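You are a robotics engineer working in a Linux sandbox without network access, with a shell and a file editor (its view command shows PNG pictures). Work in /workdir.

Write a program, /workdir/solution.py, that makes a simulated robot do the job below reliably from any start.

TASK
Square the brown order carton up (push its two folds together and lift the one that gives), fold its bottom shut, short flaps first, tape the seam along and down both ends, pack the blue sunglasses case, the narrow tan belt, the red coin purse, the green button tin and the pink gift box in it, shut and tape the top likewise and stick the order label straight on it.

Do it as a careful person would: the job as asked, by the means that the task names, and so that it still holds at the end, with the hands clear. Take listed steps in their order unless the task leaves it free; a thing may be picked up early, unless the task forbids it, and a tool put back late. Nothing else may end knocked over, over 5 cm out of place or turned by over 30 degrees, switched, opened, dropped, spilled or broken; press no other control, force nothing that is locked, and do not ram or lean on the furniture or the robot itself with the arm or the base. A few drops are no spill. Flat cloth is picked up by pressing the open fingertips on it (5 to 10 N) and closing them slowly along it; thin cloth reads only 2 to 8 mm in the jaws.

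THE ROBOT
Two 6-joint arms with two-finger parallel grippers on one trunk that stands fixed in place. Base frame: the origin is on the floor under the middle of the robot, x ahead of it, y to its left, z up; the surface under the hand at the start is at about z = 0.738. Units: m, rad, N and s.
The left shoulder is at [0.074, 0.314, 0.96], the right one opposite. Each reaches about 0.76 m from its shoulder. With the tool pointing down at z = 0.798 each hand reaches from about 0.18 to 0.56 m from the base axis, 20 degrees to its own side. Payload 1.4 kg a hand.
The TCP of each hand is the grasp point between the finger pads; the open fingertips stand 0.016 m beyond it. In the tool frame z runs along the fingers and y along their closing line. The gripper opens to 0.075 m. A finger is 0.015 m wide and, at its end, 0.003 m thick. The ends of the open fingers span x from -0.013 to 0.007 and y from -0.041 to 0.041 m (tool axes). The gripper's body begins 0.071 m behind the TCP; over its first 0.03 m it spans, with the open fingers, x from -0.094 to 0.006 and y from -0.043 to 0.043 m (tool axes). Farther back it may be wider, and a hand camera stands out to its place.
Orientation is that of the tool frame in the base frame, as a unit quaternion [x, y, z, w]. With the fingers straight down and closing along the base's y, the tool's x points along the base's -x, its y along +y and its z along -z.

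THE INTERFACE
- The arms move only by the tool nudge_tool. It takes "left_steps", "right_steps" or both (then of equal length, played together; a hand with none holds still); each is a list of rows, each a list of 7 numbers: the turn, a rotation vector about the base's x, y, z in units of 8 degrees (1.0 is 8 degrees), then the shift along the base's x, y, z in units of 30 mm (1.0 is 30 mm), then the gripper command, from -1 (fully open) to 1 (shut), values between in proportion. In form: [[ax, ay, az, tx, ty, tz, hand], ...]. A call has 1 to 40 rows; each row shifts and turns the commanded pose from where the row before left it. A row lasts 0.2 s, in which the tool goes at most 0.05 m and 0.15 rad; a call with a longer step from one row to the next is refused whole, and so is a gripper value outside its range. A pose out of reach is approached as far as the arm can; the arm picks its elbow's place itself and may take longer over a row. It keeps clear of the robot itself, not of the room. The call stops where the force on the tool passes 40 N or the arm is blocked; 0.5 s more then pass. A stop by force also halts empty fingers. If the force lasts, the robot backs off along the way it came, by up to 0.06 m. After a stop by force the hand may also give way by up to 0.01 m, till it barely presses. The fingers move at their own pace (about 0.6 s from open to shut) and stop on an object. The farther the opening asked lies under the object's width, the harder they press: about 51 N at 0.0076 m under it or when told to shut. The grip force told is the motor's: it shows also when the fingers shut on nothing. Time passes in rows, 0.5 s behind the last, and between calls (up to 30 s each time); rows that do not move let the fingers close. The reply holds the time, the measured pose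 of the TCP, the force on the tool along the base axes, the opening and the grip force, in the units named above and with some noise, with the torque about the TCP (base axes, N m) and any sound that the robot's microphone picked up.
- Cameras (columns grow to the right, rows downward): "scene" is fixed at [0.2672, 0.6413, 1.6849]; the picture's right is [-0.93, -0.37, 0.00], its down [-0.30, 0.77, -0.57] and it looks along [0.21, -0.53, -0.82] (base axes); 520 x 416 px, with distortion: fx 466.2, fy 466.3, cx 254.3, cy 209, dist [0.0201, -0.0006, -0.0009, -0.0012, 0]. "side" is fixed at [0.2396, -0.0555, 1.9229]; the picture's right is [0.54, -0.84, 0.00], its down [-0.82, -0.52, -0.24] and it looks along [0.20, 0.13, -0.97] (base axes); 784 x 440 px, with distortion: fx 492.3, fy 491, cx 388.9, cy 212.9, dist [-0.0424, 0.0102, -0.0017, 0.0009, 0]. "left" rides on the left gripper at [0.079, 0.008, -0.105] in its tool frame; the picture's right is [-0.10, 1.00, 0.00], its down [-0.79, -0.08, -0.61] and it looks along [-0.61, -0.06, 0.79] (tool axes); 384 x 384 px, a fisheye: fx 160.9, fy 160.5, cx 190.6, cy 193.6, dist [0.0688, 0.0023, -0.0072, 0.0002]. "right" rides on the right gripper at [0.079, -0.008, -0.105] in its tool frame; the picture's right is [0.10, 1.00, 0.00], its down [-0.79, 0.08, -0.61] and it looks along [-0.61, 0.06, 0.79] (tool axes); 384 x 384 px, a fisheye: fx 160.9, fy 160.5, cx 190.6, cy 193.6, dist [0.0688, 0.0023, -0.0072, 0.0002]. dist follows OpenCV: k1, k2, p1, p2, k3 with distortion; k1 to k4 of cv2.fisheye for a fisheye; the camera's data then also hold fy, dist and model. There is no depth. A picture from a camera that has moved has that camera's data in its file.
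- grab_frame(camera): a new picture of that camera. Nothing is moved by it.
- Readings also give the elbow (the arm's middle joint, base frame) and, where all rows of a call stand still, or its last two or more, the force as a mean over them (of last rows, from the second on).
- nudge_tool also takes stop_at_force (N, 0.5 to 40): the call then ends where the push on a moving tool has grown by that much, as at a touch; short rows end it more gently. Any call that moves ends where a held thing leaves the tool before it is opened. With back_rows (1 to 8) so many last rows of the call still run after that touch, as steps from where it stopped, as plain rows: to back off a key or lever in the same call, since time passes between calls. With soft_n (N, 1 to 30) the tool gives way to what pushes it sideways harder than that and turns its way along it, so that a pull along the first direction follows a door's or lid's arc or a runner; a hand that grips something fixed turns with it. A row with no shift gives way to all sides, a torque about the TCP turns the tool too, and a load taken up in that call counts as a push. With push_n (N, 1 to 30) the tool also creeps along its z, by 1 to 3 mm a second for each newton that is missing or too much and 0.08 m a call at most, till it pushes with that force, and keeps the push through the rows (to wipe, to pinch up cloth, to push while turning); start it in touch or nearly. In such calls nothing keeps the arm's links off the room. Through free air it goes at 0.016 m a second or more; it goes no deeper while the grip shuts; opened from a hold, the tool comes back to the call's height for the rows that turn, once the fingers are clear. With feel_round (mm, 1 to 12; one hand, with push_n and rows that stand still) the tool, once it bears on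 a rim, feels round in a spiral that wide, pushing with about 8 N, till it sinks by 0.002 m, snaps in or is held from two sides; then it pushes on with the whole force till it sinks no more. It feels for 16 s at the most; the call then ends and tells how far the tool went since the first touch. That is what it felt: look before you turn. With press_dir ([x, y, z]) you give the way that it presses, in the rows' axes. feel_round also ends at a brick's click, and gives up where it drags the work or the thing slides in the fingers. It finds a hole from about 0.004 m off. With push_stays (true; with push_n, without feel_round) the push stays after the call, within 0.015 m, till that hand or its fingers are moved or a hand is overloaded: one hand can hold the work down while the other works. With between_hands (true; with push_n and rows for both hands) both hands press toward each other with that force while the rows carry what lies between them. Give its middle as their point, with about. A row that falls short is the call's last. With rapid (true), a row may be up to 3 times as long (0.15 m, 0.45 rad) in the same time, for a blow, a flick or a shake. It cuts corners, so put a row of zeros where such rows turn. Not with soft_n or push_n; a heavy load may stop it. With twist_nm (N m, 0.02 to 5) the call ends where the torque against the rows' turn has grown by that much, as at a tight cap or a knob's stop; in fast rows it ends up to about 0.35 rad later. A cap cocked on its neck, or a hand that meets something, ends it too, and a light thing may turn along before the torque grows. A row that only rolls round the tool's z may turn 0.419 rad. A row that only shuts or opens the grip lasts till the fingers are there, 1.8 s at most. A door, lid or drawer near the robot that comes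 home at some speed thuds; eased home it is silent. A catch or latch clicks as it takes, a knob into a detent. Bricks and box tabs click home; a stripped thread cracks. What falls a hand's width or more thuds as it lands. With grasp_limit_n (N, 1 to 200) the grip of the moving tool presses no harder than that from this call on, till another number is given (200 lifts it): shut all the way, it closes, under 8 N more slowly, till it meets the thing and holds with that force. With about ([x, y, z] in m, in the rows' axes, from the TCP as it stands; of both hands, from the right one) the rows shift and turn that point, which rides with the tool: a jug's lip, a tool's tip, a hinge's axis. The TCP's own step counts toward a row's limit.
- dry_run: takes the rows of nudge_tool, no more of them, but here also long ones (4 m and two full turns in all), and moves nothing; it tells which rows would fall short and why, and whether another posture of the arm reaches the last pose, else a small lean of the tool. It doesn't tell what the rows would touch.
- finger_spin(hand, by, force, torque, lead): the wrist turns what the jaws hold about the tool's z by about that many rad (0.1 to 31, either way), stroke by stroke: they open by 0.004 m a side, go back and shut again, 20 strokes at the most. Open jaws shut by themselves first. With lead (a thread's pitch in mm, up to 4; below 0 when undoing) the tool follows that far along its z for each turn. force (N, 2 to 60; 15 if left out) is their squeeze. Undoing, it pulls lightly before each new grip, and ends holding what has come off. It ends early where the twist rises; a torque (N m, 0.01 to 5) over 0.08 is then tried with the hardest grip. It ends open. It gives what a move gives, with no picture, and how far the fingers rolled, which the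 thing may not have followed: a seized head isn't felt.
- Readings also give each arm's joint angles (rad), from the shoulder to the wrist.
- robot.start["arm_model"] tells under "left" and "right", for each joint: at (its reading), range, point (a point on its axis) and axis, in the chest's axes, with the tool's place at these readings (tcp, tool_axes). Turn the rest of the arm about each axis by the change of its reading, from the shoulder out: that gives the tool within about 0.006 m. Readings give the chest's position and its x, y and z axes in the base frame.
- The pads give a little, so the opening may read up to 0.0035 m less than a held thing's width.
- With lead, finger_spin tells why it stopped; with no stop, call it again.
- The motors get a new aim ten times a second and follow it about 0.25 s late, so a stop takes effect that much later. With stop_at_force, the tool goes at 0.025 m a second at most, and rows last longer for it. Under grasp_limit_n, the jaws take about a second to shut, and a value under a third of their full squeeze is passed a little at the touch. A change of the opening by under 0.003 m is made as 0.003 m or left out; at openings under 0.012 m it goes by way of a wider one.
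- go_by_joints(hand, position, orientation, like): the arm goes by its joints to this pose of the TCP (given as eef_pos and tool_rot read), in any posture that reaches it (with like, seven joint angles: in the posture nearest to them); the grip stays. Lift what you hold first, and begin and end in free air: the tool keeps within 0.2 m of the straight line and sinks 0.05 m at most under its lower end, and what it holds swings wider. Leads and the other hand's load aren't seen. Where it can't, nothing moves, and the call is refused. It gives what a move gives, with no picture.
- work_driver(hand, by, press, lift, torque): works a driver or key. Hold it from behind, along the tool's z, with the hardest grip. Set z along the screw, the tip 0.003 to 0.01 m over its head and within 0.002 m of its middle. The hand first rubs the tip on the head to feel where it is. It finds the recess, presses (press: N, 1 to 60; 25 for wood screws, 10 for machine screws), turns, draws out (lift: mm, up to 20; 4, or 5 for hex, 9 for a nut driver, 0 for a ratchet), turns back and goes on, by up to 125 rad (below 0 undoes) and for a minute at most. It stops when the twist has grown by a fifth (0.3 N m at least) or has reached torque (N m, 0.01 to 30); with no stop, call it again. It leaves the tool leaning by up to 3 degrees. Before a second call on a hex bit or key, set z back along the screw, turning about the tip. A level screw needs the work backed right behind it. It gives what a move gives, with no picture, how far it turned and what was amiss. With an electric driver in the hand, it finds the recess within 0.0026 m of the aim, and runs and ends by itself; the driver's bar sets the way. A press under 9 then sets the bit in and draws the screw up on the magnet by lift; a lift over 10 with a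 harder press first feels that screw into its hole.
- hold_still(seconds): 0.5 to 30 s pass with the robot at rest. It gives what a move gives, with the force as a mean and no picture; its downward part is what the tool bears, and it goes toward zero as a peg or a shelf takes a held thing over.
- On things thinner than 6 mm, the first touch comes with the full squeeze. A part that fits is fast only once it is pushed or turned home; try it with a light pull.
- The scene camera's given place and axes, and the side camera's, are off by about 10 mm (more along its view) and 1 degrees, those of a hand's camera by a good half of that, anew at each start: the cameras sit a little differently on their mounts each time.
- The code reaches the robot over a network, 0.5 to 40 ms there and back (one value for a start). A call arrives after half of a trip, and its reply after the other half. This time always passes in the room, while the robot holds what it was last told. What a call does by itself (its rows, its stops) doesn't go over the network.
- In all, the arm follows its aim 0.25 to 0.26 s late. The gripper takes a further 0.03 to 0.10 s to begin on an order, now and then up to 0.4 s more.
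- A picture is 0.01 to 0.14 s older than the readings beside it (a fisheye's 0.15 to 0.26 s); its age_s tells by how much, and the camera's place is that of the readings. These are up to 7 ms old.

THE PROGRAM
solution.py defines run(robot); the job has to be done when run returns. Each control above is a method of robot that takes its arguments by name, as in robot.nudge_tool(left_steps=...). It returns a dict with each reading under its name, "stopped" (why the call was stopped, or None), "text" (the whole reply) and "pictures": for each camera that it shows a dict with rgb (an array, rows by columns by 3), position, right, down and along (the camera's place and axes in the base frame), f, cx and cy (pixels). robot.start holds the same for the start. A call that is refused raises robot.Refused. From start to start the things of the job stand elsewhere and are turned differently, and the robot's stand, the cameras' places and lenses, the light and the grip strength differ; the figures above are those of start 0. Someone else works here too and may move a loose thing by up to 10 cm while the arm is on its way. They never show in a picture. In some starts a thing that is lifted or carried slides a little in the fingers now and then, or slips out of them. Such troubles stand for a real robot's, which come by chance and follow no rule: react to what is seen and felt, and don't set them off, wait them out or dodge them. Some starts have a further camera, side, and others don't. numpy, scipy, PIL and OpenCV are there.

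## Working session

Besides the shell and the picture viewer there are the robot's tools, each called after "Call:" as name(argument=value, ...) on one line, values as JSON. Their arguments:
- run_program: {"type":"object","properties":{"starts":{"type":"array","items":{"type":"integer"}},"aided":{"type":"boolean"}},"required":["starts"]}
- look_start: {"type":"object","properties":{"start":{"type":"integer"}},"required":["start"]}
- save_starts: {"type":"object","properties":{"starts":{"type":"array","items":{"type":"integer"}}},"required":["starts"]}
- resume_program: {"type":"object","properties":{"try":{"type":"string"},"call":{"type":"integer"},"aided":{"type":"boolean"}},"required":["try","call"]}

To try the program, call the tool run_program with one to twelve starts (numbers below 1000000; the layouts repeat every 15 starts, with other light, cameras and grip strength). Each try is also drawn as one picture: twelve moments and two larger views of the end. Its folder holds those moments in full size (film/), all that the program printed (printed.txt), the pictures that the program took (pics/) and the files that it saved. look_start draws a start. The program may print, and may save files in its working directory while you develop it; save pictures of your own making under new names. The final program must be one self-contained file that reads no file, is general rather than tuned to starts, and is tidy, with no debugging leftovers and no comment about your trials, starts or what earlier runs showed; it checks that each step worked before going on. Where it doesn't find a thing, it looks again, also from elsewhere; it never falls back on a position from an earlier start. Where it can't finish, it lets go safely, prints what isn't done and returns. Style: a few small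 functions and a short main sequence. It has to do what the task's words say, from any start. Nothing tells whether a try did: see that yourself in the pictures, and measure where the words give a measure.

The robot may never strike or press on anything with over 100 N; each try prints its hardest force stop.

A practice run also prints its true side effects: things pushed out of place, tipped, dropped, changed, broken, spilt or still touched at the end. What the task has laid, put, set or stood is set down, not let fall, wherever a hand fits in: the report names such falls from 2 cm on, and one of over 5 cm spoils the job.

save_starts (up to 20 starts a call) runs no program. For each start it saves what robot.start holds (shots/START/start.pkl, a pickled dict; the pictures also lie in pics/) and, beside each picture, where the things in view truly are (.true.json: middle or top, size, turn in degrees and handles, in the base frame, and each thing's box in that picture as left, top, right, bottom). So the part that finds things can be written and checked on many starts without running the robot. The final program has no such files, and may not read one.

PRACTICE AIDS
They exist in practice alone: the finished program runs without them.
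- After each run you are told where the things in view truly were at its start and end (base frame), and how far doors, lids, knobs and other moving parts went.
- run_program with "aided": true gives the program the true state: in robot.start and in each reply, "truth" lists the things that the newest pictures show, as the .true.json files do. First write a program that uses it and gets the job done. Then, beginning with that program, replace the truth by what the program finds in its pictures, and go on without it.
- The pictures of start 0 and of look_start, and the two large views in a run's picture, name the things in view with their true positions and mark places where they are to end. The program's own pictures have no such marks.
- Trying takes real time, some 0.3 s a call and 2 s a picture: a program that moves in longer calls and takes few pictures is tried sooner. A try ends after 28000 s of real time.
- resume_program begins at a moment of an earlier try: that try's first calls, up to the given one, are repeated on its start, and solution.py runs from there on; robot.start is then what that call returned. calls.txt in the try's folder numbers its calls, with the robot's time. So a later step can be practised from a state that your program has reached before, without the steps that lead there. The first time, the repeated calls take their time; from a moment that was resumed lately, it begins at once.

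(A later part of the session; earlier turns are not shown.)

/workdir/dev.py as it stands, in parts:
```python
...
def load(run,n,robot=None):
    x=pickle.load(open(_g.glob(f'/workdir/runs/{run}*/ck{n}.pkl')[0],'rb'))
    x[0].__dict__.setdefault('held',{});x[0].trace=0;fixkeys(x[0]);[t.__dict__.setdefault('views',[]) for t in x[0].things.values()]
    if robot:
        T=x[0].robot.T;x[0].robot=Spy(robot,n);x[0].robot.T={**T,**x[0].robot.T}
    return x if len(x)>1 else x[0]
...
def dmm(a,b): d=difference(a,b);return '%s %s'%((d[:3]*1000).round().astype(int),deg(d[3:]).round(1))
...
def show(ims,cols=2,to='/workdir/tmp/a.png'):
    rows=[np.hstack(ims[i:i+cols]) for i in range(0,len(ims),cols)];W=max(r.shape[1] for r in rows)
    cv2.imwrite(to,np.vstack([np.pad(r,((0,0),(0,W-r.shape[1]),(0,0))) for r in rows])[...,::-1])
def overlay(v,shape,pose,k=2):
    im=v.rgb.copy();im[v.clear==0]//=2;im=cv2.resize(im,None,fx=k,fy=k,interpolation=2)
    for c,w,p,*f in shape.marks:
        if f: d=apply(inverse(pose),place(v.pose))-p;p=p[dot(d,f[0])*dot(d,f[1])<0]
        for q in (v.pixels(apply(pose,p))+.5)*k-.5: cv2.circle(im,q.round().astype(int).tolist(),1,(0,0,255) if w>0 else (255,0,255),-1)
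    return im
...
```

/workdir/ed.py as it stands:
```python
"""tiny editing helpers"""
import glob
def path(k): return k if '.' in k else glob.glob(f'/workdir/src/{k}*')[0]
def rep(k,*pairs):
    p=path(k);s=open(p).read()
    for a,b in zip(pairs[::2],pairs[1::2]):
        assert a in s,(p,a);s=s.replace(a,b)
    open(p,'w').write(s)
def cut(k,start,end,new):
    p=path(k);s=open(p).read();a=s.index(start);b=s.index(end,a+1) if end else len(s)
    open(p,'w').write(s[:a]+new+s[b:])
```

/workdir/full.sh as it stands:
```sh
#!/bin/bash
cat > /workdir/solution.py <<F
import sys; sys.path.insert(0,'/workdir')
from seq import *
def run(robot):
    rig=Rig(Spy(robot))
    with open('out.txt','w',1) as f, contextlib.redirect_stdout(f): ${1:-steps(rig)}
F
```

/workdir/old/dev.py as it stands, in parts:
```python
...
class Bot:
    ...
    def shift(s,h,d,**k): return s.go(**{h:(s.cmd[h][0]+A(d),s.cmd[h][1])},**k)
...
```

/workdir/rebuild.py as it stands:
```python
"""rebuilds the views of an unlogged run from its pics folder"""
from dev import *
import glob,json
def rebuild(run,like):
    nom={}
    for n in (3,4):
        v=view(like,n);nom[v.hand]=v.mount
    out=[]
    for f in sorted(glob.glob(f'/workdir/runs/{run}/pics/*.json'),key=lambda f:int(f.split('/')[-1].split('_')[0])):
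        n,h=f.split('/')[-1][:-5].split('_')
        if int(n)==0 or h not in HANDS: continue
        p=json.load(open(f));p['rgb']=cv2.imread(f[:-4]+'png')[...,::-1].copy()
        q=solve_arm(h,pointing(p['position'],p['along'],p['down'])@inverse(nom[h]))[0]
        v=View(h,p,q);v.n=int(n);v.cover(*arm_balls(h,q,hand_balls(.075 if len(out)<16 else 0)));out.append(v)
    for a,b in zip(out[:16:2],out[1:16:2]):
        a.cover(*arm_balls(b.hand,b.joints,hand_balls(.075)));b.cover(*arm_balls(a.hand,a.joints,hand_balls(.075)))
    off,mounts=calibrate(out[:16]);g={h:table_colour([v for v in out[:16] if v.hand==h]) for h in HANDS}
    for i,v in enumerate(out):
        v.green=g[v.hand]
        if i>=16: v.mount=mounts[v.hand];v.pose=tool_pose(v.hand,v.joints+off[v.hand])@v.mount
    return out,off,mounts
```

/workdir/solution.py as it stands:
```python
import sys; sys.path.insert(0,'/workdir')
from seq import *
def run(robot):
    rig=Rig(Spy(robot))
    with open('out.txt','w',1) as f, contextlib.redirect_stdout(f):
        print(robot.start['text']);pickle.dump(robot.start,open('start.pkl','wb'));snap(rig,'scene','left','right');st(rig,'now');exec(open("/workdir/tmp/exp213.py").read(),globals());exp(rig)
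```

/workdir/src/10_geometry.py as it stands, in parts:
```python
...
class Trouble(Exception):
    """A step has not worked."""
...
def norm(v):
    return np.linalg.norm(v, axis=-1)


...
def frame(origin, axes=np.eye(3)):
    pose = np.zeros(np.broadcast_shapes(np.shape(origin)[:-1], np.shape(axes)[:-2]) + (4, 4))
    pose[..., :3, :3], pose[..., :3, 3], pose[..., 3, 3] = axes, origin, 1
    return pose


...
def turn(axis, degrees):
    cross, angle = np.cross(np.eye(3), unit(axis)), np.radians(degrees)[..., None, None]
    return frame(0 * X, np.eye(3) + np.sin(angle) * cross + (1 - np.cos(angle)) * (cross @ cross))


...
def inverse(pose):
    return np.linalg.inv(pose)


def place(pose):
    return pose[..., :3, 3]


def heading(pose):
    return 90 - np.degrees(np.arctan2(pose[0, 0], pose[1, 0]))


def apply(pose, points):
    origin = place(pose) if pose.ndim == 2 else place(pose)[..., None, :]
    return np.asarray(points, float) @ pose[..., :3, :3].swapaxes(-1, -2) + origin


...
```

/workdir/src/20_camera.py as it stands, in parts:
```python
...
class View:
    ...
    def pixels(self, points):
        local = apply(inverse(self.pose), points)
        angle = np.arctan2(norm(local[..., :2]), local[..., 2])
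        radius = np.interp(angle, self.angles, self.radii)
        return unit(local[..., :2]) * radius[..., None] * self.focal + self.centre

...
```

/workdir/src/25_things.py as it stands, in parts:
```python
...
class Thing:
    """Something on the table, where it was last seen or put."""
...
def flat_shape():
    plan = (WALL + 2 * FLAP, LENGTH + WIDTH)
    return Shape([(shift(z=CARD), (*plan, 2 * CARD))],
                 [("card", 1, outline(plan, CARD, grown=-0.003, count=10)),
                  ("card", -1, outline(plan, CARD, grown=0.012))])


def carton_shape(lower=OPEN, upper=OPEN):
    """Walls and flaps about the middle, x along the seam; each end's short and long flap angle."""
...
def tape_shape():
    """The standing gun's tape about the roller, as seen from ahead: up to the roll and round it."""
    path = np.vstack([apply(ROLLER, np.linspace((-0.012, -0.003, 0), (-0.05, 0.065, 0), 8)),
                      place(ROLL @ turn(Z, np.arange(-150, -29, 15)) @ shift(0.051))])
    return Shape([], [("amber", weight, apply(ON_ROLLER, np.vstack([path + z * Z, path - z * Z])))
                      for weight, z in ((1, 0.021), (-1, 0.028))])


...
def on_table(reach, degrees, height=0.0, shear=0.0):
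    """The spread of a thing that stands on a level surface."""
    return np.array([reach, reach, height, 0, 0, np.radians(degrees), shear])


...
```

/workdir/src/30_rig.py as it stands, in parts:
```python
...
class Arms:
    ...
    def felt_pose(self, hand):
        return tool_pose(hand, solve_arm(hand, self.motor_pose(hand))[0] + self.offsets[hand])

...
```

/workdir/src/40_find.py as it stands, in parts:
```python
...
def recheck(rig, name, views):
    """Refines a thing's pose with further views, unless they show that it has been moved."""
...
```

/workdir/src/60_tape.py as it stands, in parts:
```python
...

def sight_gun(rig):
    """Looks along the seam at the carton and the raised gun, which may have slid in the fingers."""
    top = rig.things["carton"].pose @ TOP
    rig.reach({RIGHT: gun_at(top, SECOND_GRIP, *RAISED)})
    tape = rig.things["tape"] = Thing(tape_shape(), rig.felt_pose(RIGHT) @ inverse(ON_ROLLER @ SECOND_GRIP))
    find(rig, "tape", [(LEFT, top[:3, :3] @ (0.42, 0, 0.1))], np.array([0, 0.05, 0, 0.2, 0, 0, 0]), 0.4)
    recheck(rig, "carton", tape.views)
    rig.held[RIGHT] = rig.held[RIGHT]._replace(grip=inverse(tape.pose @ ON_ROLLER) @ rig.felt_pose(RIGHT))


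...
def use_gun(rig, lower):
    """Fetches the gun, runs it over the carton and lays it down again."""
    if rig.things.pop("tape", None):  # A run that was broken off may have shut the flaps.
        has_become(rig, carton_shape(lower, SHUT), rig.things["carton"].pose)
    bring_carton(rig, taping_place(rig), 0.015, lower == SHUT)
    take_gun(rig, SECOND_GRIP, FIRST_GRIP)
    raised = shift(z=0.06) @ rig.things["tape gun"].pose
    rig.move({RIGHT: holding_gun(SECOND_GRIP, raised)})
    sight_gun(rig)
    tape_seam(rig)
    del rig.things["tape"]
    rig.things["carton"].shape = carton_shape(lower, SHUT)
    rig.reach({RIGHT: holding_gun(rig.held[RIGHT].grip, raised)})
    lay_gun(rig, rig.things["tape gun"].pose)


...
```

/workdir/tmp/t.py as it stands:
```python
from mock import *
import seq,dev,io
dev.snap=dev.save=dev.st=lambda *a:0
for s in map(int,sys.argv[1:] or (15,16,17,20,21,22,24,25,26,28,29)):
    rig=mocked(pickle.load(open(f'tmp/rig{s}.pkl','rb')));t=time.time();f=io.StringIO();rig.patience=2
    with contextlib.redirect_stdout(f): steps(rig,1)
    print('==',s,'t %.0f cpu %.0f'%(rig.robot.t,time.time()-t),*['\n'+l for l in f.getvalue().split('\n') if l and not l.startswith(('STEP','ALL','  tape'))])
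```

View /workdir/tmp/a.png

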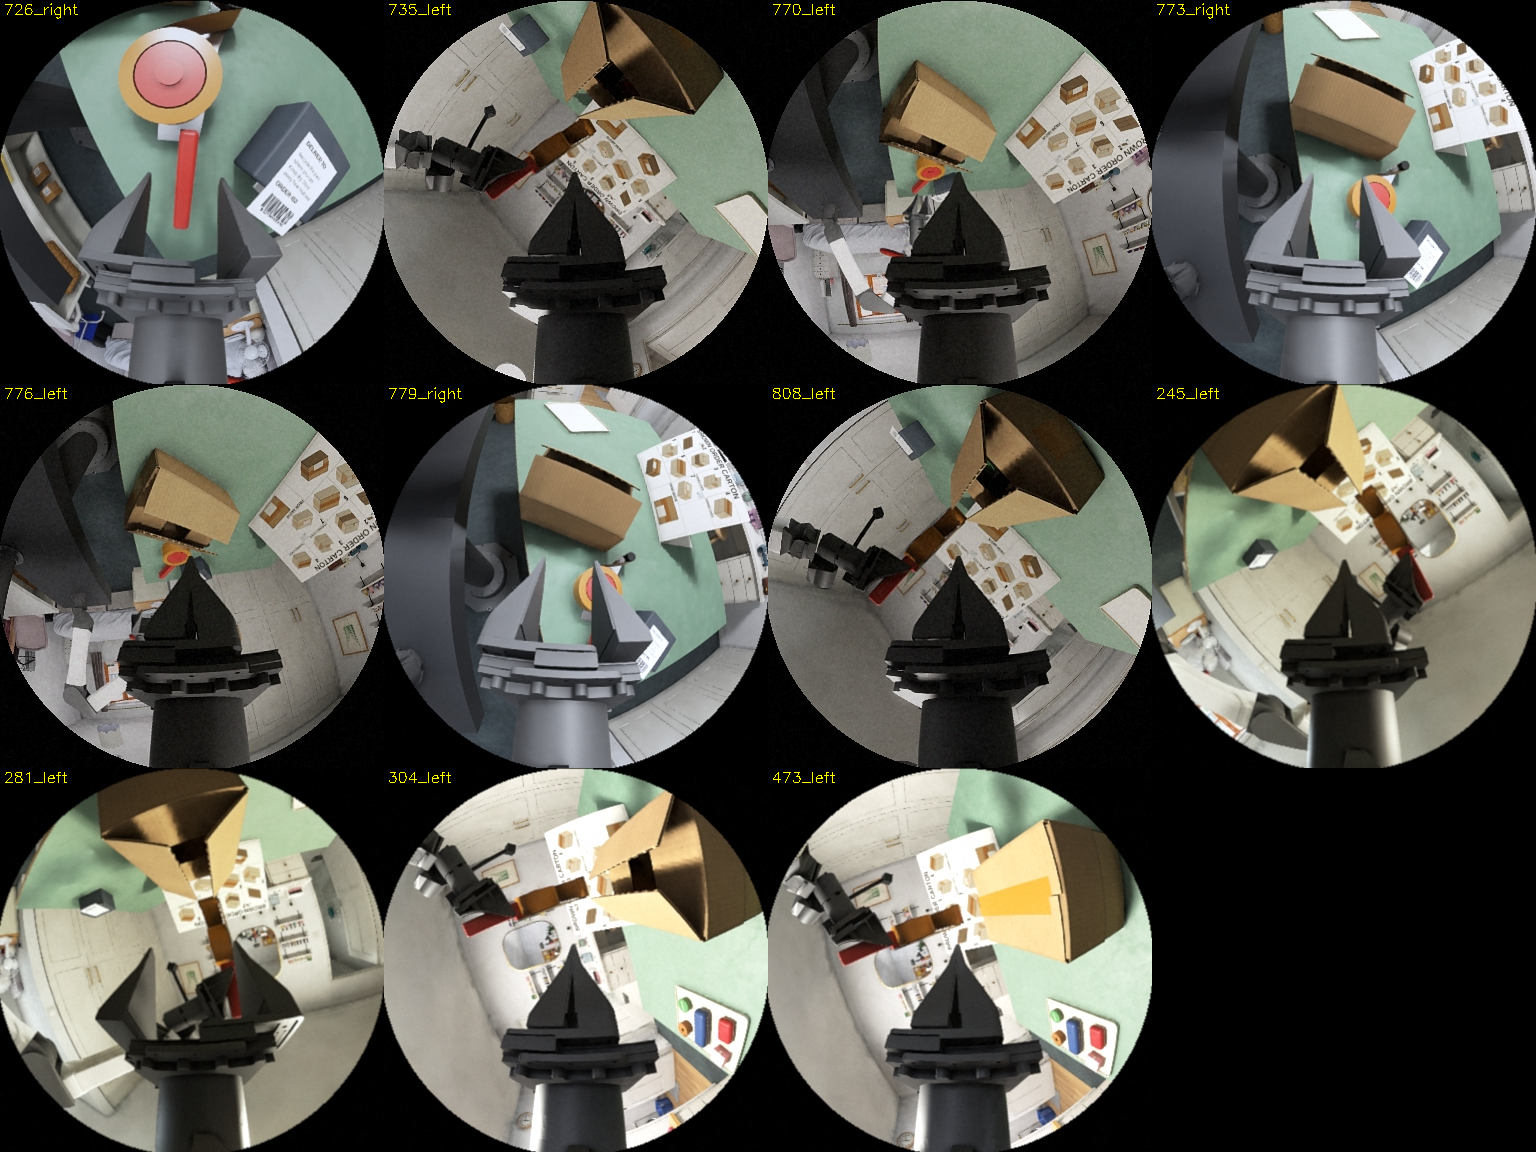

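```bash
cd /workdir && cat > tmp/q.py <<'EOF'
from rebuild import *
import dev
ims=[]
for s,n,c,lower in ((216,735,(698,701),SHUT),(216,808,(787,790),SHUT),(216,259,(220,223),OPEN),(217,245,(206,209),OPEN),(217,281,(260,263),OPEN),(219,304,(253,257),OPEN),(219,473,(424,427),OPEN),(210,256,(217,220),OPEN)):
    V,off,mounts=pickle.load(open(f'runs/102_start{s}/views.pkl','rb'));W={v.n:v for v in V}
    tz=place(dev._fit(V[:16],flat_shape(),shift(0.45, 0.05, 0.74), on_table(0.25, 60, 0.03),2000)[0])[2]
    i=V.index(W[n])
    while not (V[i-2].hand==LEFT and V[i-1].hand==RIGHT): i-=1
    sh=carton_shape(lower,SHUT if n==473 else AJAR)
    C,sc=dev._fit(V[i-2:i],sh,shift(.44,.02,tz+(WALL/2+FLAP if lower==OPEN else WALL/2+CARD/2))@turn(Z,155),on_table(.08,15));top=C@TOP
    nom=top@frame((RAISED[0]-ROLLER_RADIUS,0,RAISED[1]))@turn(Y,RAISED[3])
    P,s1=dev._fit([W[n]],tape_shape(),nom,np.array([0,.05,0,.2,0,0,0]));Q,s2=dev._fit([W[n]],tape_shape(),nom,np.array([0,.06,.04,.5,0,0,0]),3000)
    print(s,n,'carton %.2f'%sc,place(C),'%.0f'%heading(C),'| %.2f'%s1,dmm(inverse(top)@nom,inverse(top)@P),'| %.2f'%s2,dmm(inverse(top)@nom,inverse(top)@Q))
    im=overlay(W[n],tape_shape(),P,4);c=W[n].pixels(apply(nom,[0,0,.1]))*4;ims.append(cv2.getRectSubPix(im,(480,480),tuple(c)))
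show(ims,4)
EOF
./py tmp/q.py
```

```text
216 735 carton 0.70 [0.433 0.06  0.792] 159 | 0.72 [  0 -50   0] [-11.3   0.    0. ] | 0.83 [  0 -57 -14] [-13.5   0.    0. ]
216 808 carton 0.70 [0.445 0.089 0.792] 157 | 0.80 [0 7 0] [ 1.4 -0.   0. ] | 0.83 [  0   7 -10] [ 1.3 -0.   0. ]
216 259 carton 0.73 [0.437 0.067 0.876] 157 | 0.71 [ 0 -2  0] [ 0.3 -0.   0. ] | 0.77 [  0  -1 -11] [ 0.4 -0.   0. ]
217 245 carton 0.74 [0.437 0.024 0.88 ] 161 | 0.82 [  0 -35   0] [-9.1  0.  -0. ] | 0.83 [  0 -37  -3] [-9.8  0.  -0. ]
217 281 carton 0.75 [0.438 0.026 0.88 ] 161 | 0.77 [ 0 -5  0] [-0.4  0.   0. ] | 0.78 [ 0 -7  3] [-1.3  0.   0. ]
219 304 carton 0.62 [0.437 0.023 0.882] 162 | 0.75 [ 0 10  0] [ 1.9 -0.   0. ] | 0.78 [ 0 10  6] [ 2.2 -0.  -0. ]
219 473 carton 0.69 [0.438 0.021 0.882] 163 | 0.83 [ 0 -2  0] [ 1.8 -0.  -0. ] | 0.83 [ 0 -3  3] [ 1.3 -0.   0. ]
210 256 carton 0.74 [0.44  0.026 0.884] 157 | 0.83 [0 1 0] [ 1.8 -0.  -0. ] | 0.83 [ 0  2 -8] [ 1.9 -0.   0. ]
```

View /workdir/tmp/a.png

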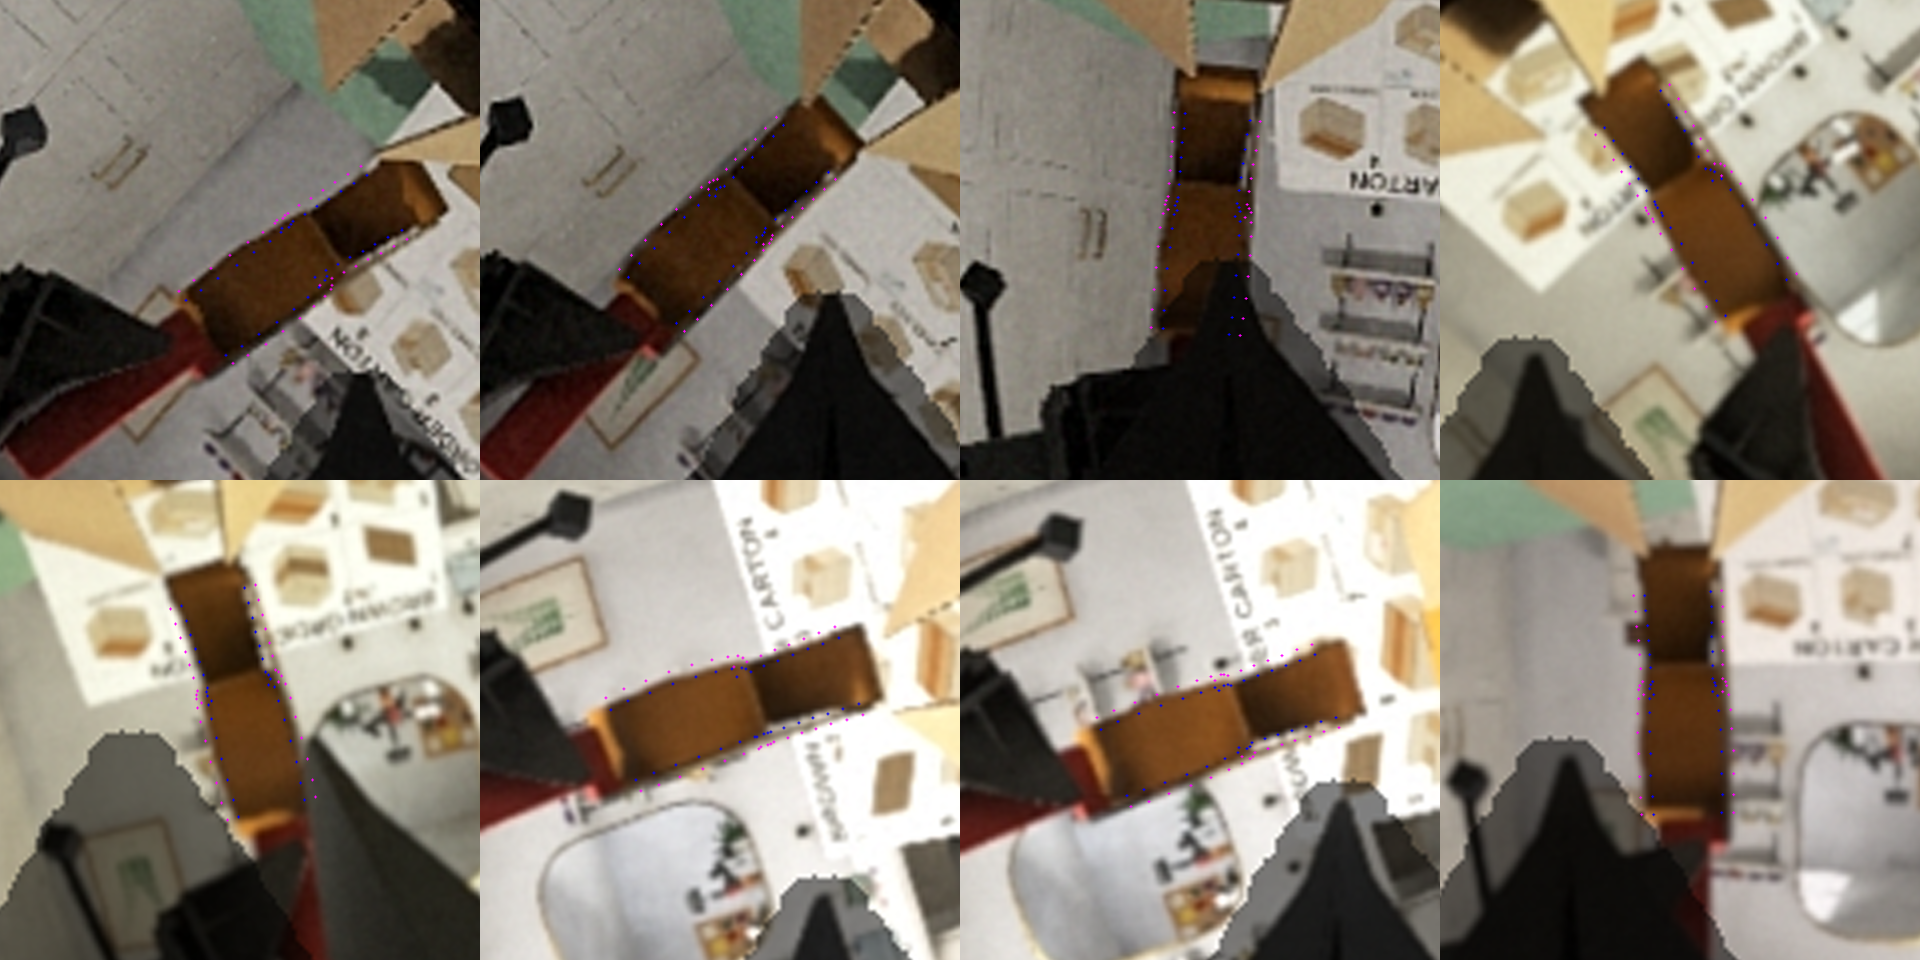

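```bash
cd /workdir && for f in runs/*/out.txt; do grep -E "see [0-9]+ tape [0-9]" $f | sed -E "s/.*moved ([0-9]+).*/\1/" | tr '\n' ' ' | sed "s|^|$(dirname $f | sed 's/runs.//;s/start//'): |;s|$|; |"; done; echo; grep -l "not caught\|has gaps" runs/*/out.txt | tr '\n' ' '
```

```text
086_24: 2 ; 091_55: 12 12 ; 091_56: 19 19 ; 091_57: 1 ; 091_58: 8 2 ; 091_59: 5 6 ; 091_60: 8 14 ; 091_61: 0 ; 091_62: 1 5 ; 091_63: 1 ; 091_64: 8 3 ; 091_65: 7 2 ; 093_67: 1 1 ; 093_68: 3 10 ; 093_70: 17 16 ; 093_71: 5 8 ; 093_72: 2 5 ; 093_73: 10 ; 093_74: 2 1 ; 093_76: 4 1 ; 093_78: 3 3 ; 093_79: 7 7 ; 093_81: 13 6 2 ; 095_69: 8 ; 097_84: 8 7 13 ; 097_88: 9 13 ; 100_103: 10 15 ; 100_104: 3 1 ; 100_90: 4 1 ; 100_91: 6 5 ; 100_92: 2 4 ; 100_94: 3 2 ; 100_95: 31 9 ; 100_96: 2 3 4 8 ; 100_97: 16 7 ; 100_98: 6 2 ; 100_99: 7 1 ; 
runs/091_start56/out.txt runs/093_start81/out.txt runs/097_start84/out.txt runs/100_start96/out.txt 
```

```bash
cd /workdir && cat > tmp/e.py <<'EOF'
from ed import *
rep('60','def sight_gun(rig):','def sight_gun(rig, tolerance):',
'''    tape = rig.things["tape"] = Thing(tape_shape(), rig.felt_pose(RIGHT) @ inverse(ON_ROLLER @ SECOND_GRIP))
''','''    expected = rig.felt_pose(RIGHT) @ inverse(ON_ROLLER @ SECOND_GRIP)
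    tape = rig.things["tape"] = Thing(tape_shape(), expected)
''','''    recheck(rig, "carton", tape.views)
''','''    if norm(place(tape.pose - expected)) > tolerance:
        raise Trouble("the tape gun has slid in the fingers")
    recheck(rig, "carton", tape.views)
''','''    if rig.things.pop("tape", None):  # A run that was broken off may have shut the flaps.
''','''    broken_off = rig.things.pop("tape", None)
    if broken_off:  # That run may have shut the flaps.
''','    sight_gun(rig)\n','    sight_gun(rig, 0.04 if broken_off else 0.025)\n')
EOF
./py tmp/e.py; timeout 500 ./py tmp/t.py 17 2>&1 | grep -v roll_to | cut -c1-200; ./full.sh 'rig.patience=8;steps(rig)'
```

```text
== 17 t 1014 cpu 96 
```

Call:
run_program(starts=[222,223,224,225,226,227,228,229,230,231,233,234], aided=true)

```text
start 222: the program ran to its end; ended at 1382 s after 771 calls; force stops 0; side effects: none; picture: runs/104_start222/film.png
truly, at the start (base frame, m): brown order carton middle [0.396, 0.148, 0.747], turned -95.0 degrees; blue sunglasses case middle [0.452, 0.455, 0.766], turned 134.0 degrees; brown order carton inside top [0.352, 0.151, 0.833], turned -95.0 degrees; narrow tan belt middle [0.423, 0.363, 0.763], turned 131.0 degrees; red coin purse middle [0.49, 0.542, 0.761], turned 136.0 degrees; green button tin middle [0.357, 0.438, 0.76], turned 151.0 degrees; pink gift box middle [0.553, 0.471, 0.764], turned 125.0 degrees; order label middle [0.39, -0.424, 0.82], turned -95.0 degrees; label feeder middle [0.416, -0.426, 0.782], turned -95.0 degrees; red tape gun middle [0.389, -0.263, 0.774], turned -5.0 degrees; cream picking tray middle [0.454, 0.457, 0.751], turned 131.0 degrees; brown order carton right wall middle [0.38, -0.057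, 0.75], turned to 2.0 degrees (shut 90.0, open 0.0); brown order carton right bottom flap middle [0.29, -0.05, 0.75], turned to -0.0 degrees (shut 90.0, open 0.0); brown order carton back wall middle [0.383, -0.022, 0.757], turned to 178.0 degrees (shut 90.0, open 0.0); brown order carton back bottom flap middle [0.289, -0.014, 0.757], turned to 0.0 degrees (shut 90.0, open 0.0); brown order carton back top flap middle [0.476, -0.029, 0.757], turned to 0.0 degrees (shut 90.0, open 0.0)
truly, at the end (base frame, m): brown order carton middle [0.527, -0.004, 0.797], turned -95.0 degrees; blue sunglasses case middle [0.485, -0.033, 0.769], turned 83.0 degrees; brown order carton inside top [0.44, 0.004, 0.753], turned -95.0 degrees; narrow tan belt middle [0.405, -0.054, 0.766], turned 54.0 degrees; red coin purse middle [0.482, -0.041, 0.798], turned 82.0 degrees; green button tin middle [0.391, -0.068, 0.792], turned -47.0 degrees; pink gift box middle [0.402, 0.006, 0.764], turned -91.0 degrees; order label middle [0.397, 0.003, 0.85], turned -5.0 degrees; label feeder middle [0.416, -0.426, 0.782], turned -95.0 degrees; cream picking tray middle [0.454, 0.457, 0.751], turned 131.0 degrees; red tape gun middle [0.386, -0.267, 0.774], turned -5.0 degrees; brown order carton left wall middle [0.45, 0.122, 0.797], turned to 87.8 degrees (shut 90.0, open 0.0)
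truly, parts that move: brown order carton right wall turns from 90 (shut) to 0 (open) degrees: 2 at the start, 2 to 91.3 on the way, 87.8 at the end; brown order carton right bottom flap turns from 90 (shut) to 0 (open) degrees: -0 at the start, -0 to 155.2 on the way, 89.7 at the end; brown order carton back wall turns from 90 (shut) to 0 (open) degrees: 178 at the start, 45 to 178 on the way, 92.2 at the end; brown order carton back bottom flap turns from 90 (shut) to 0 (open) degrees: 0 at the start, 0 to 90.4 on the way, 90 at the end; brown order carton back top flap turns from 90 (shut) to 0 (open) degrees: 0 at the start, -0.2 to 90.4 on the way, 90.2 at the end; brown order carton left bottom flap turns from 90 (shut) to 0 (open) degrees: 0 at the start, 0 to 154.4 on the way, 89.7 at the end; brown order carton left wall turns from 90 (shut) to 0 (open) degrees: 2 at the start, 2 to 135 on the way, 87.8 at the end; brown order carton front bottom flap turns from 90 (shut) to 0 (open) degrees: 0 at the start, 0 to 90.4 on the way, 90 at the end

start 223: the program ran to its end; ended at 1460 s after 805 calls; force stops 0; side effects: none; picture: runs/104_start223/film.png
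truly, at the start (base frame, m): brown order carton middle [0.527, 0.122, 0.748], turned -92.0 degrees; blue sunglasses case middle [0.588, 0.422, 0.767], turned 101.0 degrees; brown order carton inside top [0.482, 0.123, 0.835], turned -92.0 degrees; narrow tan belt middle [0.514, 0.36, 0.764], turned 98.0 degrees; red coin purse middle [0.667, 0.474, 0.762], turned 103.0 degrees; green button tin middle [0.499, 0.459, 0.762], turned 118.0 degrees; pink gift box middle [0.681, 0.38, 0.766], turned 92.0 degrees; order label middle [0.55, -0.449, 0.822], turned -92.0 degrees; brown order carton back bottom flap middle [0.428, -0.045, 0.758], turned to 0.0 degrees (shut 90.0, open 0.0); brown order carton right bottom flap middle [0.431, -0.081, 0.751], turned to -0.0 degrees (shut 90.0, open 0.0); brown order carton front bottom flap middle [0.433, 0.124, 0.748], turned to 0.0 degrees (shut 90.0, open 0.0); brown order carton left bottom flap middle [0.438, 0.159, 0.755], turned to 0.0 degrees (shut 90.0, open 0.0); brown order carton back wall middle [0.522, -0.048, 0.758], turned to 178.0 degrees (shut 90.0, open 0.0); brown order carton left wall middle [0.527, 0.157, 0.755], turned to 2.0 degrees (shut 90.0, open 0.0); brown order carton back top flap middle [0.616, -0.05, 0.758], turned to 0.0 degrees (shut 90.0, open 0.0); brown order carton front top flap middle [0.62, 0.119, 0.748], turned to 0.0 degrees (shut 90.0, open 0.0)
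truly, at the end (base frame, m): brown order carton middle [0.519, 0.023, 0.799], turned -92.0 degrees; blue sunglasses case middle [0.472, -0.01, 0.77], turned 89.0 degrees; brown order carton inside top [0.433, 0.026, 0.754], turned -92.0 degrees; narrow tan belt middle [0.399, -0.038, 0.768], turned 49.0 degrees; red coin purse middle [0.468, -0.006, 0.799], turned 89.0 degrees; green button tin middle [0.382, -0.038, 0.793], turned 81.0 degrees; pink gift box middle [0.395, 0.028, 0.765], turned -75.0 degrees; order label middle [0.389, 0.024, 0.851], turned -3.0 degrees; label feeder middle [0.576, -0.45, 0.784], turned -92.0 degrees; red tape gun middle [0.536, -0.292, 0.775], turned -1.0 degrees; cream picking tray middle [0.589, 0.421, 0.752], turned 98.0 degrees
truly, parts that move: brown order carton back bottom flap turns from 90 (shut) to 0 (open) degrees: 0 at the start, 0 to 90.4 on the way, 90 at the end; brown order carton right bottom flap turns from 90 (shut) to 0 (open) degrees: -0 at the start, -0 to 154.3 on the way, 89.7 at the end; brown order carton front bottom flap turns from 90 (shut) to 0 (open) degrees: 0 at the start, 0 to 90.4 on the way, 90 at the end; brown order carton left bottom flap turns from 90 (shut) to 0 (open) degrees: 0 at the start, 0 to 154.8 on the way, 90.3 at the end; brown order carton back wall turns from 90 (shut) to 0 (open) degrees: 178 at the start, 45 to 178 on the way, 92.2 at the end; brown order carton left wall turns from 90 (shut) to 0 (open) degrees: 2 at the start, 2 to 135 on the way, 87.8 at the end; brown order carton back top flap turns from 90 (shut) to 0 (open) degrees: 0 at the start, -0.5 to 90.6 on the way, 90.2 at the end; brown order carton front top flap turns from 90 (shut) to 0 (open) degrees: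 0 at the start, -1.3 to 90.3 on the way, 90.2 at the end

start 224: the program ran to its end; ended at 1321 s after 747 calls; force stops 0; side effects: none; picture: runs/104_start224/film.png
truly, at the start (base frame, m): blue sunglasses case middle [0.502, 0.279, 0.757], turned 86.0 degrees; brown order carton inside top [0.423, 0.012, 0.824], turned -114.0 degrees; narrow tan belt middle [0.414, 0.24, 0.754], turned 83.0 degrees; red coin purse middle [0.592, 0.307, 0.752], turned 88.0 degrees; green button tin middle [0.427, 0.339, 0.751], turned 103.0 degrees; pink gift box middle [0.58, 0.213, 0.755], turned 77.0 degrees; order label middle [0.471, -0.57, 0.811], turned -86.0 degrees; brown order carton back bottom flap middle [0.31, -0.124, 0.747], turned to 0.0 degrees (shut 90.0, open 0.0); brown order carton right bottom flap middle [0.299, -0.158, 0.74], turned to -0.0 degrees (shut 90.0, open 0.0); brown order carton back wall middle [0.396, -0.162, 0.747], turned to 178.0 degrees (shut 90.0, open 0.0); brown order carton front bottom flap middle [0.378, 0.032, 0.737], turned to 0.0 degrees (shut 90.0, open 0.0); brown order carton left bottom flap middle [0.396, 0.062, 0.744], turned to 0.0 degrees (shut 90.0, open 0.0); brown order carton back top flap middle [0.482, -0.199, 0.747], turned to 0.0 degrees (shut 90.0, open 0.0); brown order carton left wall middle [0.478, 0.026, 0.744], turned to 2.0 degrees (shut 90.0, open 0.0); brown order carton right top flap middle [0.464, -0.23, 0.74], turned to -0.0 degrees (shut 90.0, open 0.0); brown order carton front top flap middle [0.55, -0.044, 0.737], turned to 0.0 degrees (shut 90.0, open 0.0)
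truly, at the end (base frame, m): brown order carton middle [0.538, -0.001, 0.788], turned -94.0 degrees; blue sunglasses case middle [0.495, -0.031, 0.76], turned 81.0 degrees; brown order carton inside top [0.451, 0.005, 0.744], turned -94.0 degrees; narrow tan belt middle [0.416, -0.052, 0.757], turned 16.0 degrees; red coin purse middle [0.495, -0.035, 0.789], turned -91.0 degrees; green button tin middle [0.408, -0.061, 0.782], turned -89.0 degrees; pink gift box middle [0.413, 0.005, 0.754], turned 88.0 degrees; order label middle [0.407, -0.002, 0.841], turned -5.0 degrees; red tape gun middle [0.458, -0.398, 0.765], turned -7.0 degrees; cream picking tray middle [0.504, 0.278, 0.742], turned 83.0 degrees; label feeder middle [0.496, -0.568, 0.773], turned -86.0 degrees; brown order carton left wall middle [0.458, 0.123, 0.788], turned to 87.9 degrees (shut 90.0, open 0.0); brown order carton left top flap middle [0.457, 0.08, 0.834], turned to 90.7 degrees (shut 90.0, open 0.0)
truly, parts that move: brown order carton back bottom flap turns from 90 (shut) to 0 (open) degrees: 0 at the start, 0 to 90.4 on the way, 90 at the end; brown order carton right bottom flap turns from 90 (shut) to 0 (open) degrees: -0 at the start, -0 to 152.2 on the way, 89.7 at the end; brown order carton back wall turns from 90 (shut) to 0 (open) degrees: 178 at the start, 45 to 178 on the way, 92.1 at the end; brown order carton front bottom flap turns from 90 (shut) to 0 (open) degrees: 0 at the start, 0 to 90.4 on the way, 90 at the end; brown order carton left bottom flap turns from 90 (shut) to 0 (open) degrees: 0 at the start, 0 to 152.4 on the way, 89.7 at the end; brown order carton back top flap turns from 90 (shut) to 0 (open) degrees: 0 at the start, -0.2 to 90.3 on the way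, 90.2 at the end; brown order carton left wall turns from 90 (shut) to 0 (open) degrees: 2 at the start, 2 to 135 on the way, 87.9 at the end; brown order carton right top flap turns from 90 (shut) to 0 (open) degrees: -0 at the start, -3.1 to 112.7 on the way, 89.9 at the end

start 225: the program ran to its end; ended at 1418 s after 794 calls; force stops 0; side effects: none; picture: runs/104_start225/film.png
truly, at the start (base frame, m): brown order carton middle [0.472, 0.035, 0.75], turned -72.0 degrees; blue sunglasses case middle [0.592, 0.384, 0.77], turned -170.0 degrees; brown order carton inside top [0.43, 0.021, 0.837], turned -72.0 degrees; narrow tan belt middle [0.651, 0.309, 0.767], turned -173.0 degrees; red coin purse middle [0.543, 0.465, 0.765], turned -168.0 degrees; green button tin middle [0.552, 0.297, 0.764], turned -153.0 degrees; pink gift box middle [0.637, 0.476, 0.768], turned -179.0 degrees; order label middle [0.49, -0.502, 0.824], turned -101.0 degrees; label feeder middle [0.516, -0.507, 0.786], turned -101.0 degrees; red tape gun middle [0.503, -0.347, 0.778], turned -3.0 degrees; brown order carton right bottom flap middle [0.451, -0.188, 0.753], turned to -0.0 degrees (shut 90.0, open 0.0); brown order carton back bottom flap middle [0.437, -0.156, 0.76], turned to 0.0 degrees (shut 90.0, open 0.0); brown order carton back wall middle [0.526, -0.126, 0.76], turned to 178.0 degrees (shut 90.0, open 0.0)
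truly, at the end (base frame, m): brown order carton middle [0.523, 0.025, 0.801], turned -90.0 degrees; blue sunglasses case middle [0.478, -0.004, 0.773], turned 90.0 degrees; brown order carton inside top [0.436, 0.026, 0.756], turned -90.0 degrees; narrow tan belt middle [0.401, -0.038, 0.77], turned 127.0 degrees; red coin purse middle [0.474, -0.009, 0.802], turned 89.0 degrees; green button tin middle [0.387, -0.04, 0.795], turned 152.0 degrees; pink gift box middle [0.399, 0.024, 0.767], turned 4.0 degrees; order label middle [0.395, 0.023, 0.853], turned -1.0 degrees; label feeder middle [0.516, -0.507, 0.786], turned -101.0 degrees; red tape gun middle [0.509, -0.348, 0.778], turned -3.0 degrees; brown order carton right wall middle [0.435, -0.099, 0.801], turned to 87.8 degrees (shut 90.0, open 0.0); brown order carton right top flap middle [0.434, -0.056, 0.848], turned to 90.0 degrees (shut 90.0, open 0.0)
truly, parts that move: brown order carton right bottom flap turns from 90 (shut) to 0 (open) degrees: -0 at the start, -0 to 155.6 on the way, 89.7 at the end; brown order carton back bottom flap turns from 90 (shut) to 0 (open) degrees: 0 at the start, 0 to 90.4 on the way, 90 at the end; brown order carton back wall turns from 90 (shut) to 0 (open) degrees: 178 at the start, 45 to 178 on the way, 92.2 at the end; brown order carton left top flap turns from 90 (shut) to 0 (open) degrees: 0 at the start, 0 to 152.6 on the way, 92.8 at the end; brown order carton left wall turns from 90 (shut) to 0 (open) degrees: 2 at the start, 2 to 135 on the way, 87.8 at the end; brown order carton back top flap turns from 90 (shut) to 0 (open) degrees: 0 at the start, -0.8 to 90.3 on the way, 90.2 at the end; brown order carton left bottom flap turns from 90 (shut) to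 0 (open) degrees: 0 at the start, 0 to 155.2 on the way, 89.7 at the end; brown order carton front bottom flap turns from 90 (shut) to 0 (open) degrees: 0 at the start, 0 to 90.4 on the way, 90 at the end

start 226: the program ran to its end; ended at 1408 s after 825 calls; force stops 0; side effects: none; picture: runs/104_start226/film.png
truly, at the start (base frame, m): blue sunglasses case middle [0.58, 0.314, 0.754], turned 55.0 degrees; brown order carton inside top [0.42, 0.014, 0.821], turned -122.0 degrees; narrow tan belt middle [0.485, 0.326, 0.751], turned 52.0 degrees; red coin purse middle [0.672, 0.293, 0.749], turned 57.0 degrees; green button tin middle [0.547, 0.404, 0.748], turned 72.0 degrees; pink gift box middle [0.614, 0.218, 0.752], turned 46.0 degrees; order label middle [0.454, -0.646, 0.808], turned -74.0 degrees; red tape gun middle [0.382, -0.452, 0.762], turned -12.0 degrees; label feeder middle [0.479, -0.639, 0.77], turned -74.0 degrees; brown order carton right top flap middle [0.425, -0.231, 0.738], turned to -0.0 degrees (shut 90.0, open 0.0); brown order carton back top flap middle [0.447, -0.203, 0.744], turned to 0.0 degrees (shut 90.0, open 0.0); brown order carton right wall middle [0.349, -0.184, 0.738], turned to 2.0 degrees (shut 90.0, open 0.0); brown order carton back wall middle [0.368, -0.154, 0.744], turned to 178.0 degrees (shut 90.0, open 0.0); brown order carton right bottom flap middle [0.273, -0.136, 0.738], turned to -0.0 degrees (shut 90.0, open 0.0); brown order carton back bottom flap middle [0.288, -0.104, 0.744], turned to 0.0 degrees (shut 90.0, open 0.0); cream picking tray middle [0.583, 0.313, 0.739], turned 52.0 degrees
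truly, at the end (base frame, m): brown order carton middle [0.53, 0.028, 0.785], turned -90.0 degrees; blue sunglasses case middle [0.49, -0.002, 0.757], turned -86.0 degrees; brown order carton inside top [0.444, 0.027, 0.741], turned -90.0 degrees; narrow tan belt middle [0.412, -0.035, 0.754], turned -109.0 degrees; red coin purse middle [0.482, -0.009, 0.786], turned -89.0 degrees; green button tin middle [0.4, -0.039, 0.78], turned -126.0 degrees; pink gift box middle [0.408, 0.028, 0.752], turned -79.0 degrees; order label middle [0.401, 0.019, 0.838], turned 2.0 degrees; red tape gun middle [0.388, -0.452, 0.762], turned -12.0 degrees; label feeder middle [0.479, -0.639, 0.77], turned -74.0 degrees; brown order carton left wall middle [0.443, 0.146, 0.785], turned to 87.8 degrees (shut 90.0, open 0.0); brown order carton left top flap middle [0.445, 0.103, 0.83], turned to 92.4 degrees (shut 90.0, open 0.0)
truly, parts that move: brown order carton right top flap turns from 90 (shut) to 0 (open) degrees: -0 at the start, -1.1 to 112.5 on the way, 90 at the end; brown order carton back top flap turns from 90 (shut) to 0 (open) degrees: 0 at the start, -0.7 to 90.5 on the way, 90.2 at the end; brown order carton right wall turns from 90 (shut) to 0 (open) degrees: 2 at the start, 2 to 89.8 on the way, 87.8 at the end; brown order carton back wall turns from 90 (shut) to 0 (open) degrees: 178 at the start, 45 to 178 on the way, 92.2 at the end; brown order carton right bottom flap turns from 90 (shut) to 0 (open) degrees: -0 at the start, -0 to 155.7 on the way, 89.7 at the end; brown order carton back bottom flap turns from 90 (shut) to 0 (open) degrees: 0 at the start, 0 to 90.4 on the way, 90 at the end; brown order carton left bottom flap turns from 90 (shut)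 to 0 (open) degrees: 0 at the start, 0 to 155.4 on the way, 89.7 at the end; brown order carton front bottom flap turns from 90 (shut) to 0 (open) degrees: 0 at the start, 0 to 90.4 on the way, 90 at the end

start 227: the program ran to its end; ended at 1349 s after 757 calls; force stops 0; side effects: none; picture: runs/104_start227/film.png
truly, at the start (base frame, m): brown order carton middle [0.393, 0.117, 0.736], turned -79.0 degrees; blue sunglasses case middle [0.454, 0.428, 0.755], turned 132.0 degrees; brown order carton inside top [0.349, 0.109, 0.823], turned -79.0 degrees; narrow tan belt middle [0.422, 0.337, 0.752], turned 129.0 degrees; red coin purse middle [0.495, 0.513, 0.75], turned 134.0 degrees; green button tin middle [0.359, 0.415, 0.75], turned 149.0 degrees; pink gift box middle [0.555, 0.439, 0.753], turned 123.0 degrees; order label middle [0.429, -0.47, 0.809], turned -97.0 degrees; brown order carton back bottom flap middle [0.332, -0.067, 0.746], turned to 0.0 degrees (shut 90.0, open 0.0); brown order carton front bottom flap middle [0.301, 0.099, 0.736], turned to 0.0 degrees (shut 90.0, open 0.0); brown order carton left bottom flap middle [0.298, 0.135, 0.743], turned to 0.0 degrees (shut 90.0, open 0.0); brown order carton back wall middle [0.425, -0.05, 0.746], turned to 178.0 degrees (shut 90.0, open 0.0); brown order carton left wall middle [0.387, 0.151, 0.743], turned to 2.0 degrees (shut 90.0, open 0.0); brown order carton back top flap middle [0.517, -0.033, 0.746], turned to 0.0 degrees (shut 90.0, open 0.0); brown order carton right top flap middle [0.52, -0.068, 0.739], turned to -0.0 degrees (shut 90.0, open 0.0); brown order carton front top flap middle [0.486, 0.134, 0.736], turned to 0.0 degrees (shut 90.0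, open 0.0)
truly, at the end (base frame, m): brown order carton middle [0.532, 0.032, 0.787], turned -88.0 degrees; blue sunglasses case middle [0.49, 0.003, 0.758], turned 90.0 degrees; brown order carton inside top [0.445, 0.03, 0.742], turned -88.0 degrees; narrow tan belt middle [0.418, -0.038, 0.755], turned 52.0 degrees; red coin purse middle [0.489, -0.008, 0.787], turned 91.0 degrees; green button tin middle [0.398, -0.037, 0.781], turned 120.0 degrees; pink gift box middle [0.409, 0.028, 0.753], turned -79.0 degrees; order label middle [0.403, 0.025, 0.839], turned 3.0 degrees; label feeder middle [0.455, -0.474, 0.772], turned -97.0 degrees; cream picking tray middle [0.456, 0.43, 0.74], turned 129.0 degrees; red tape gun middle [0.413, -0.319, 0.763], turned -3.0 degrees; brown order carton left wall middle [0.442, 0.148, 0.787], turned to 87.7 degrees (shut 90.0, open 0.0)
truly, parts that move: brown order carton back bottom flap turns from 90 (shut) to 0 (open) degrees: 0 at the start, 0 to 90.4 on the way, 90 at the end; brown order carton front bottom flap turns from 90 (shut) to 0 (open) degrees: 0 at the start, 0 to 90.4 on the way, 90 at the end; brown order carton left bottom flap turns from 90 (shut) to 0 (open) degrees: 0 at the start, 0 to 155.5 on the way, 89.7 at the end; brown order carton back wall turns from 90 (shut) to 0 (open) degrees: 178 at the start, 45 to 178 on the way, 92.3 at the end; brown order carton left wall turns from 90 (shut) to 0 (open) degrees: 2 at the start, 2 to 135 on the way, 87.7 at the end; brown order carton back top flap turns from 90 (shut) to 0 (open) degrees: 0 at the start, -0.1 to 90.5 on the way, 90.2 at the end; brown order carton right top flap turns from 90 (shut) to 0 (open) degrees: -0 at the start, -1.7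 to 112.4 on the way, 89.9 at the end; brown order carton front top flap turns from 90 (shut) to 0 (open) degrees: 0 at the start, -1.3 to 90.3 on the way, 90.2 at the end

start 228: the program ran to its end; ended at 1386 s after 801 calls; force stops 0; side effects: none; picture: runs/104_start228/film.png
truly, at the start (base frame, m): brown order carton middle [0.477, 0.017, 0.735], turned -99.0 degrees; blue sunglasses case middle [0.559, 0.337, 0.754], turned -46.0 degrees; brown order carton inside top [0.433, 0.024, 0.821], turned -99.0 degrees; narrow tan belt middle [0.588, 0.429, 0.751], turned -49.0 degrees; red coin purse middle [0.521, 0.25, 0.749], turned -44.0 degrees; green button tin middle [0.654, 0.354, 0.748], turned -29.0 degrees; pink gift box middle [0.458, 0.322, 0.752], turned -55.0 degrees; order label middle [0.363, -0.558, 0.808], turned -117.0 degrees; brown order carton back bottom flap middle [0.358, -0.136, 0.744], turned to 0.0 degrees (shut 90.0, open 0.0); brown order carton right bottom flap middle [0.357, -0.171, 0.738], turned to -0.0 degrees (shut 90.0, open 0.0); brown order carton front bottom flap middle [0.384, 0.032, 0.735], turned to 0.0 degrees (shut 90.0, open 0.0); brown order carton left bottom flap middle [0.394, 0.066, 0.742], turned to 0.0 degrees (shut 90.0, open 0.0); brown order carton back wall middle [0.451, -0.151, 0.744], turned to 178.0 degrees (shut 90.0, open 0.0); brown order carton right wall middle [0.446, -0.185, 0.738], turned to 2.0 degrees (shut 90.0, open 0.0); brown order carton left wall middle [0.483, 0.052, 0.742], turned to 2.0 degrees (shut 90.0, open 0.0); brown order carton back top flap middle [0.544, -0.165, 0.744], turned to 0.0 degrees (shut 90.0, open 0.0)
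truly, at the end (base frame, m): brown order carton middle [0.531, 0.005, 0.785], turned -89.0 degrees; blue sunglasses case middle [0.486, -0.022, 0.757], turned -92.0 degrees; brown order carton inside top [0.444, 0.004, 0.741], turned -89.0 degrees; narrow tan belt middle [0.409, -0.054, 0.754], turned 162.0 degrees; red coin purse middle [0.485, -0.026, 0.786], turned -88.0 degrees; green button tin middle [0.4, -0.063, 0.78], turned -111.0 degrees; pink gift box middle [0.408, 0.002, 0.752], turned -75.0 degrees; order label middle [0.398, 0.0, 0.838], turned 0.0 degrees; label feeder middle [0.386, -0.569, 0.77], turned -117.0 degrees; red tape gun middle [0.436, -0.398, 0.762], turned -6.0 degrees; cream picking tray middle [0.556, 0.335, 0.739], turned -49.0 degrees
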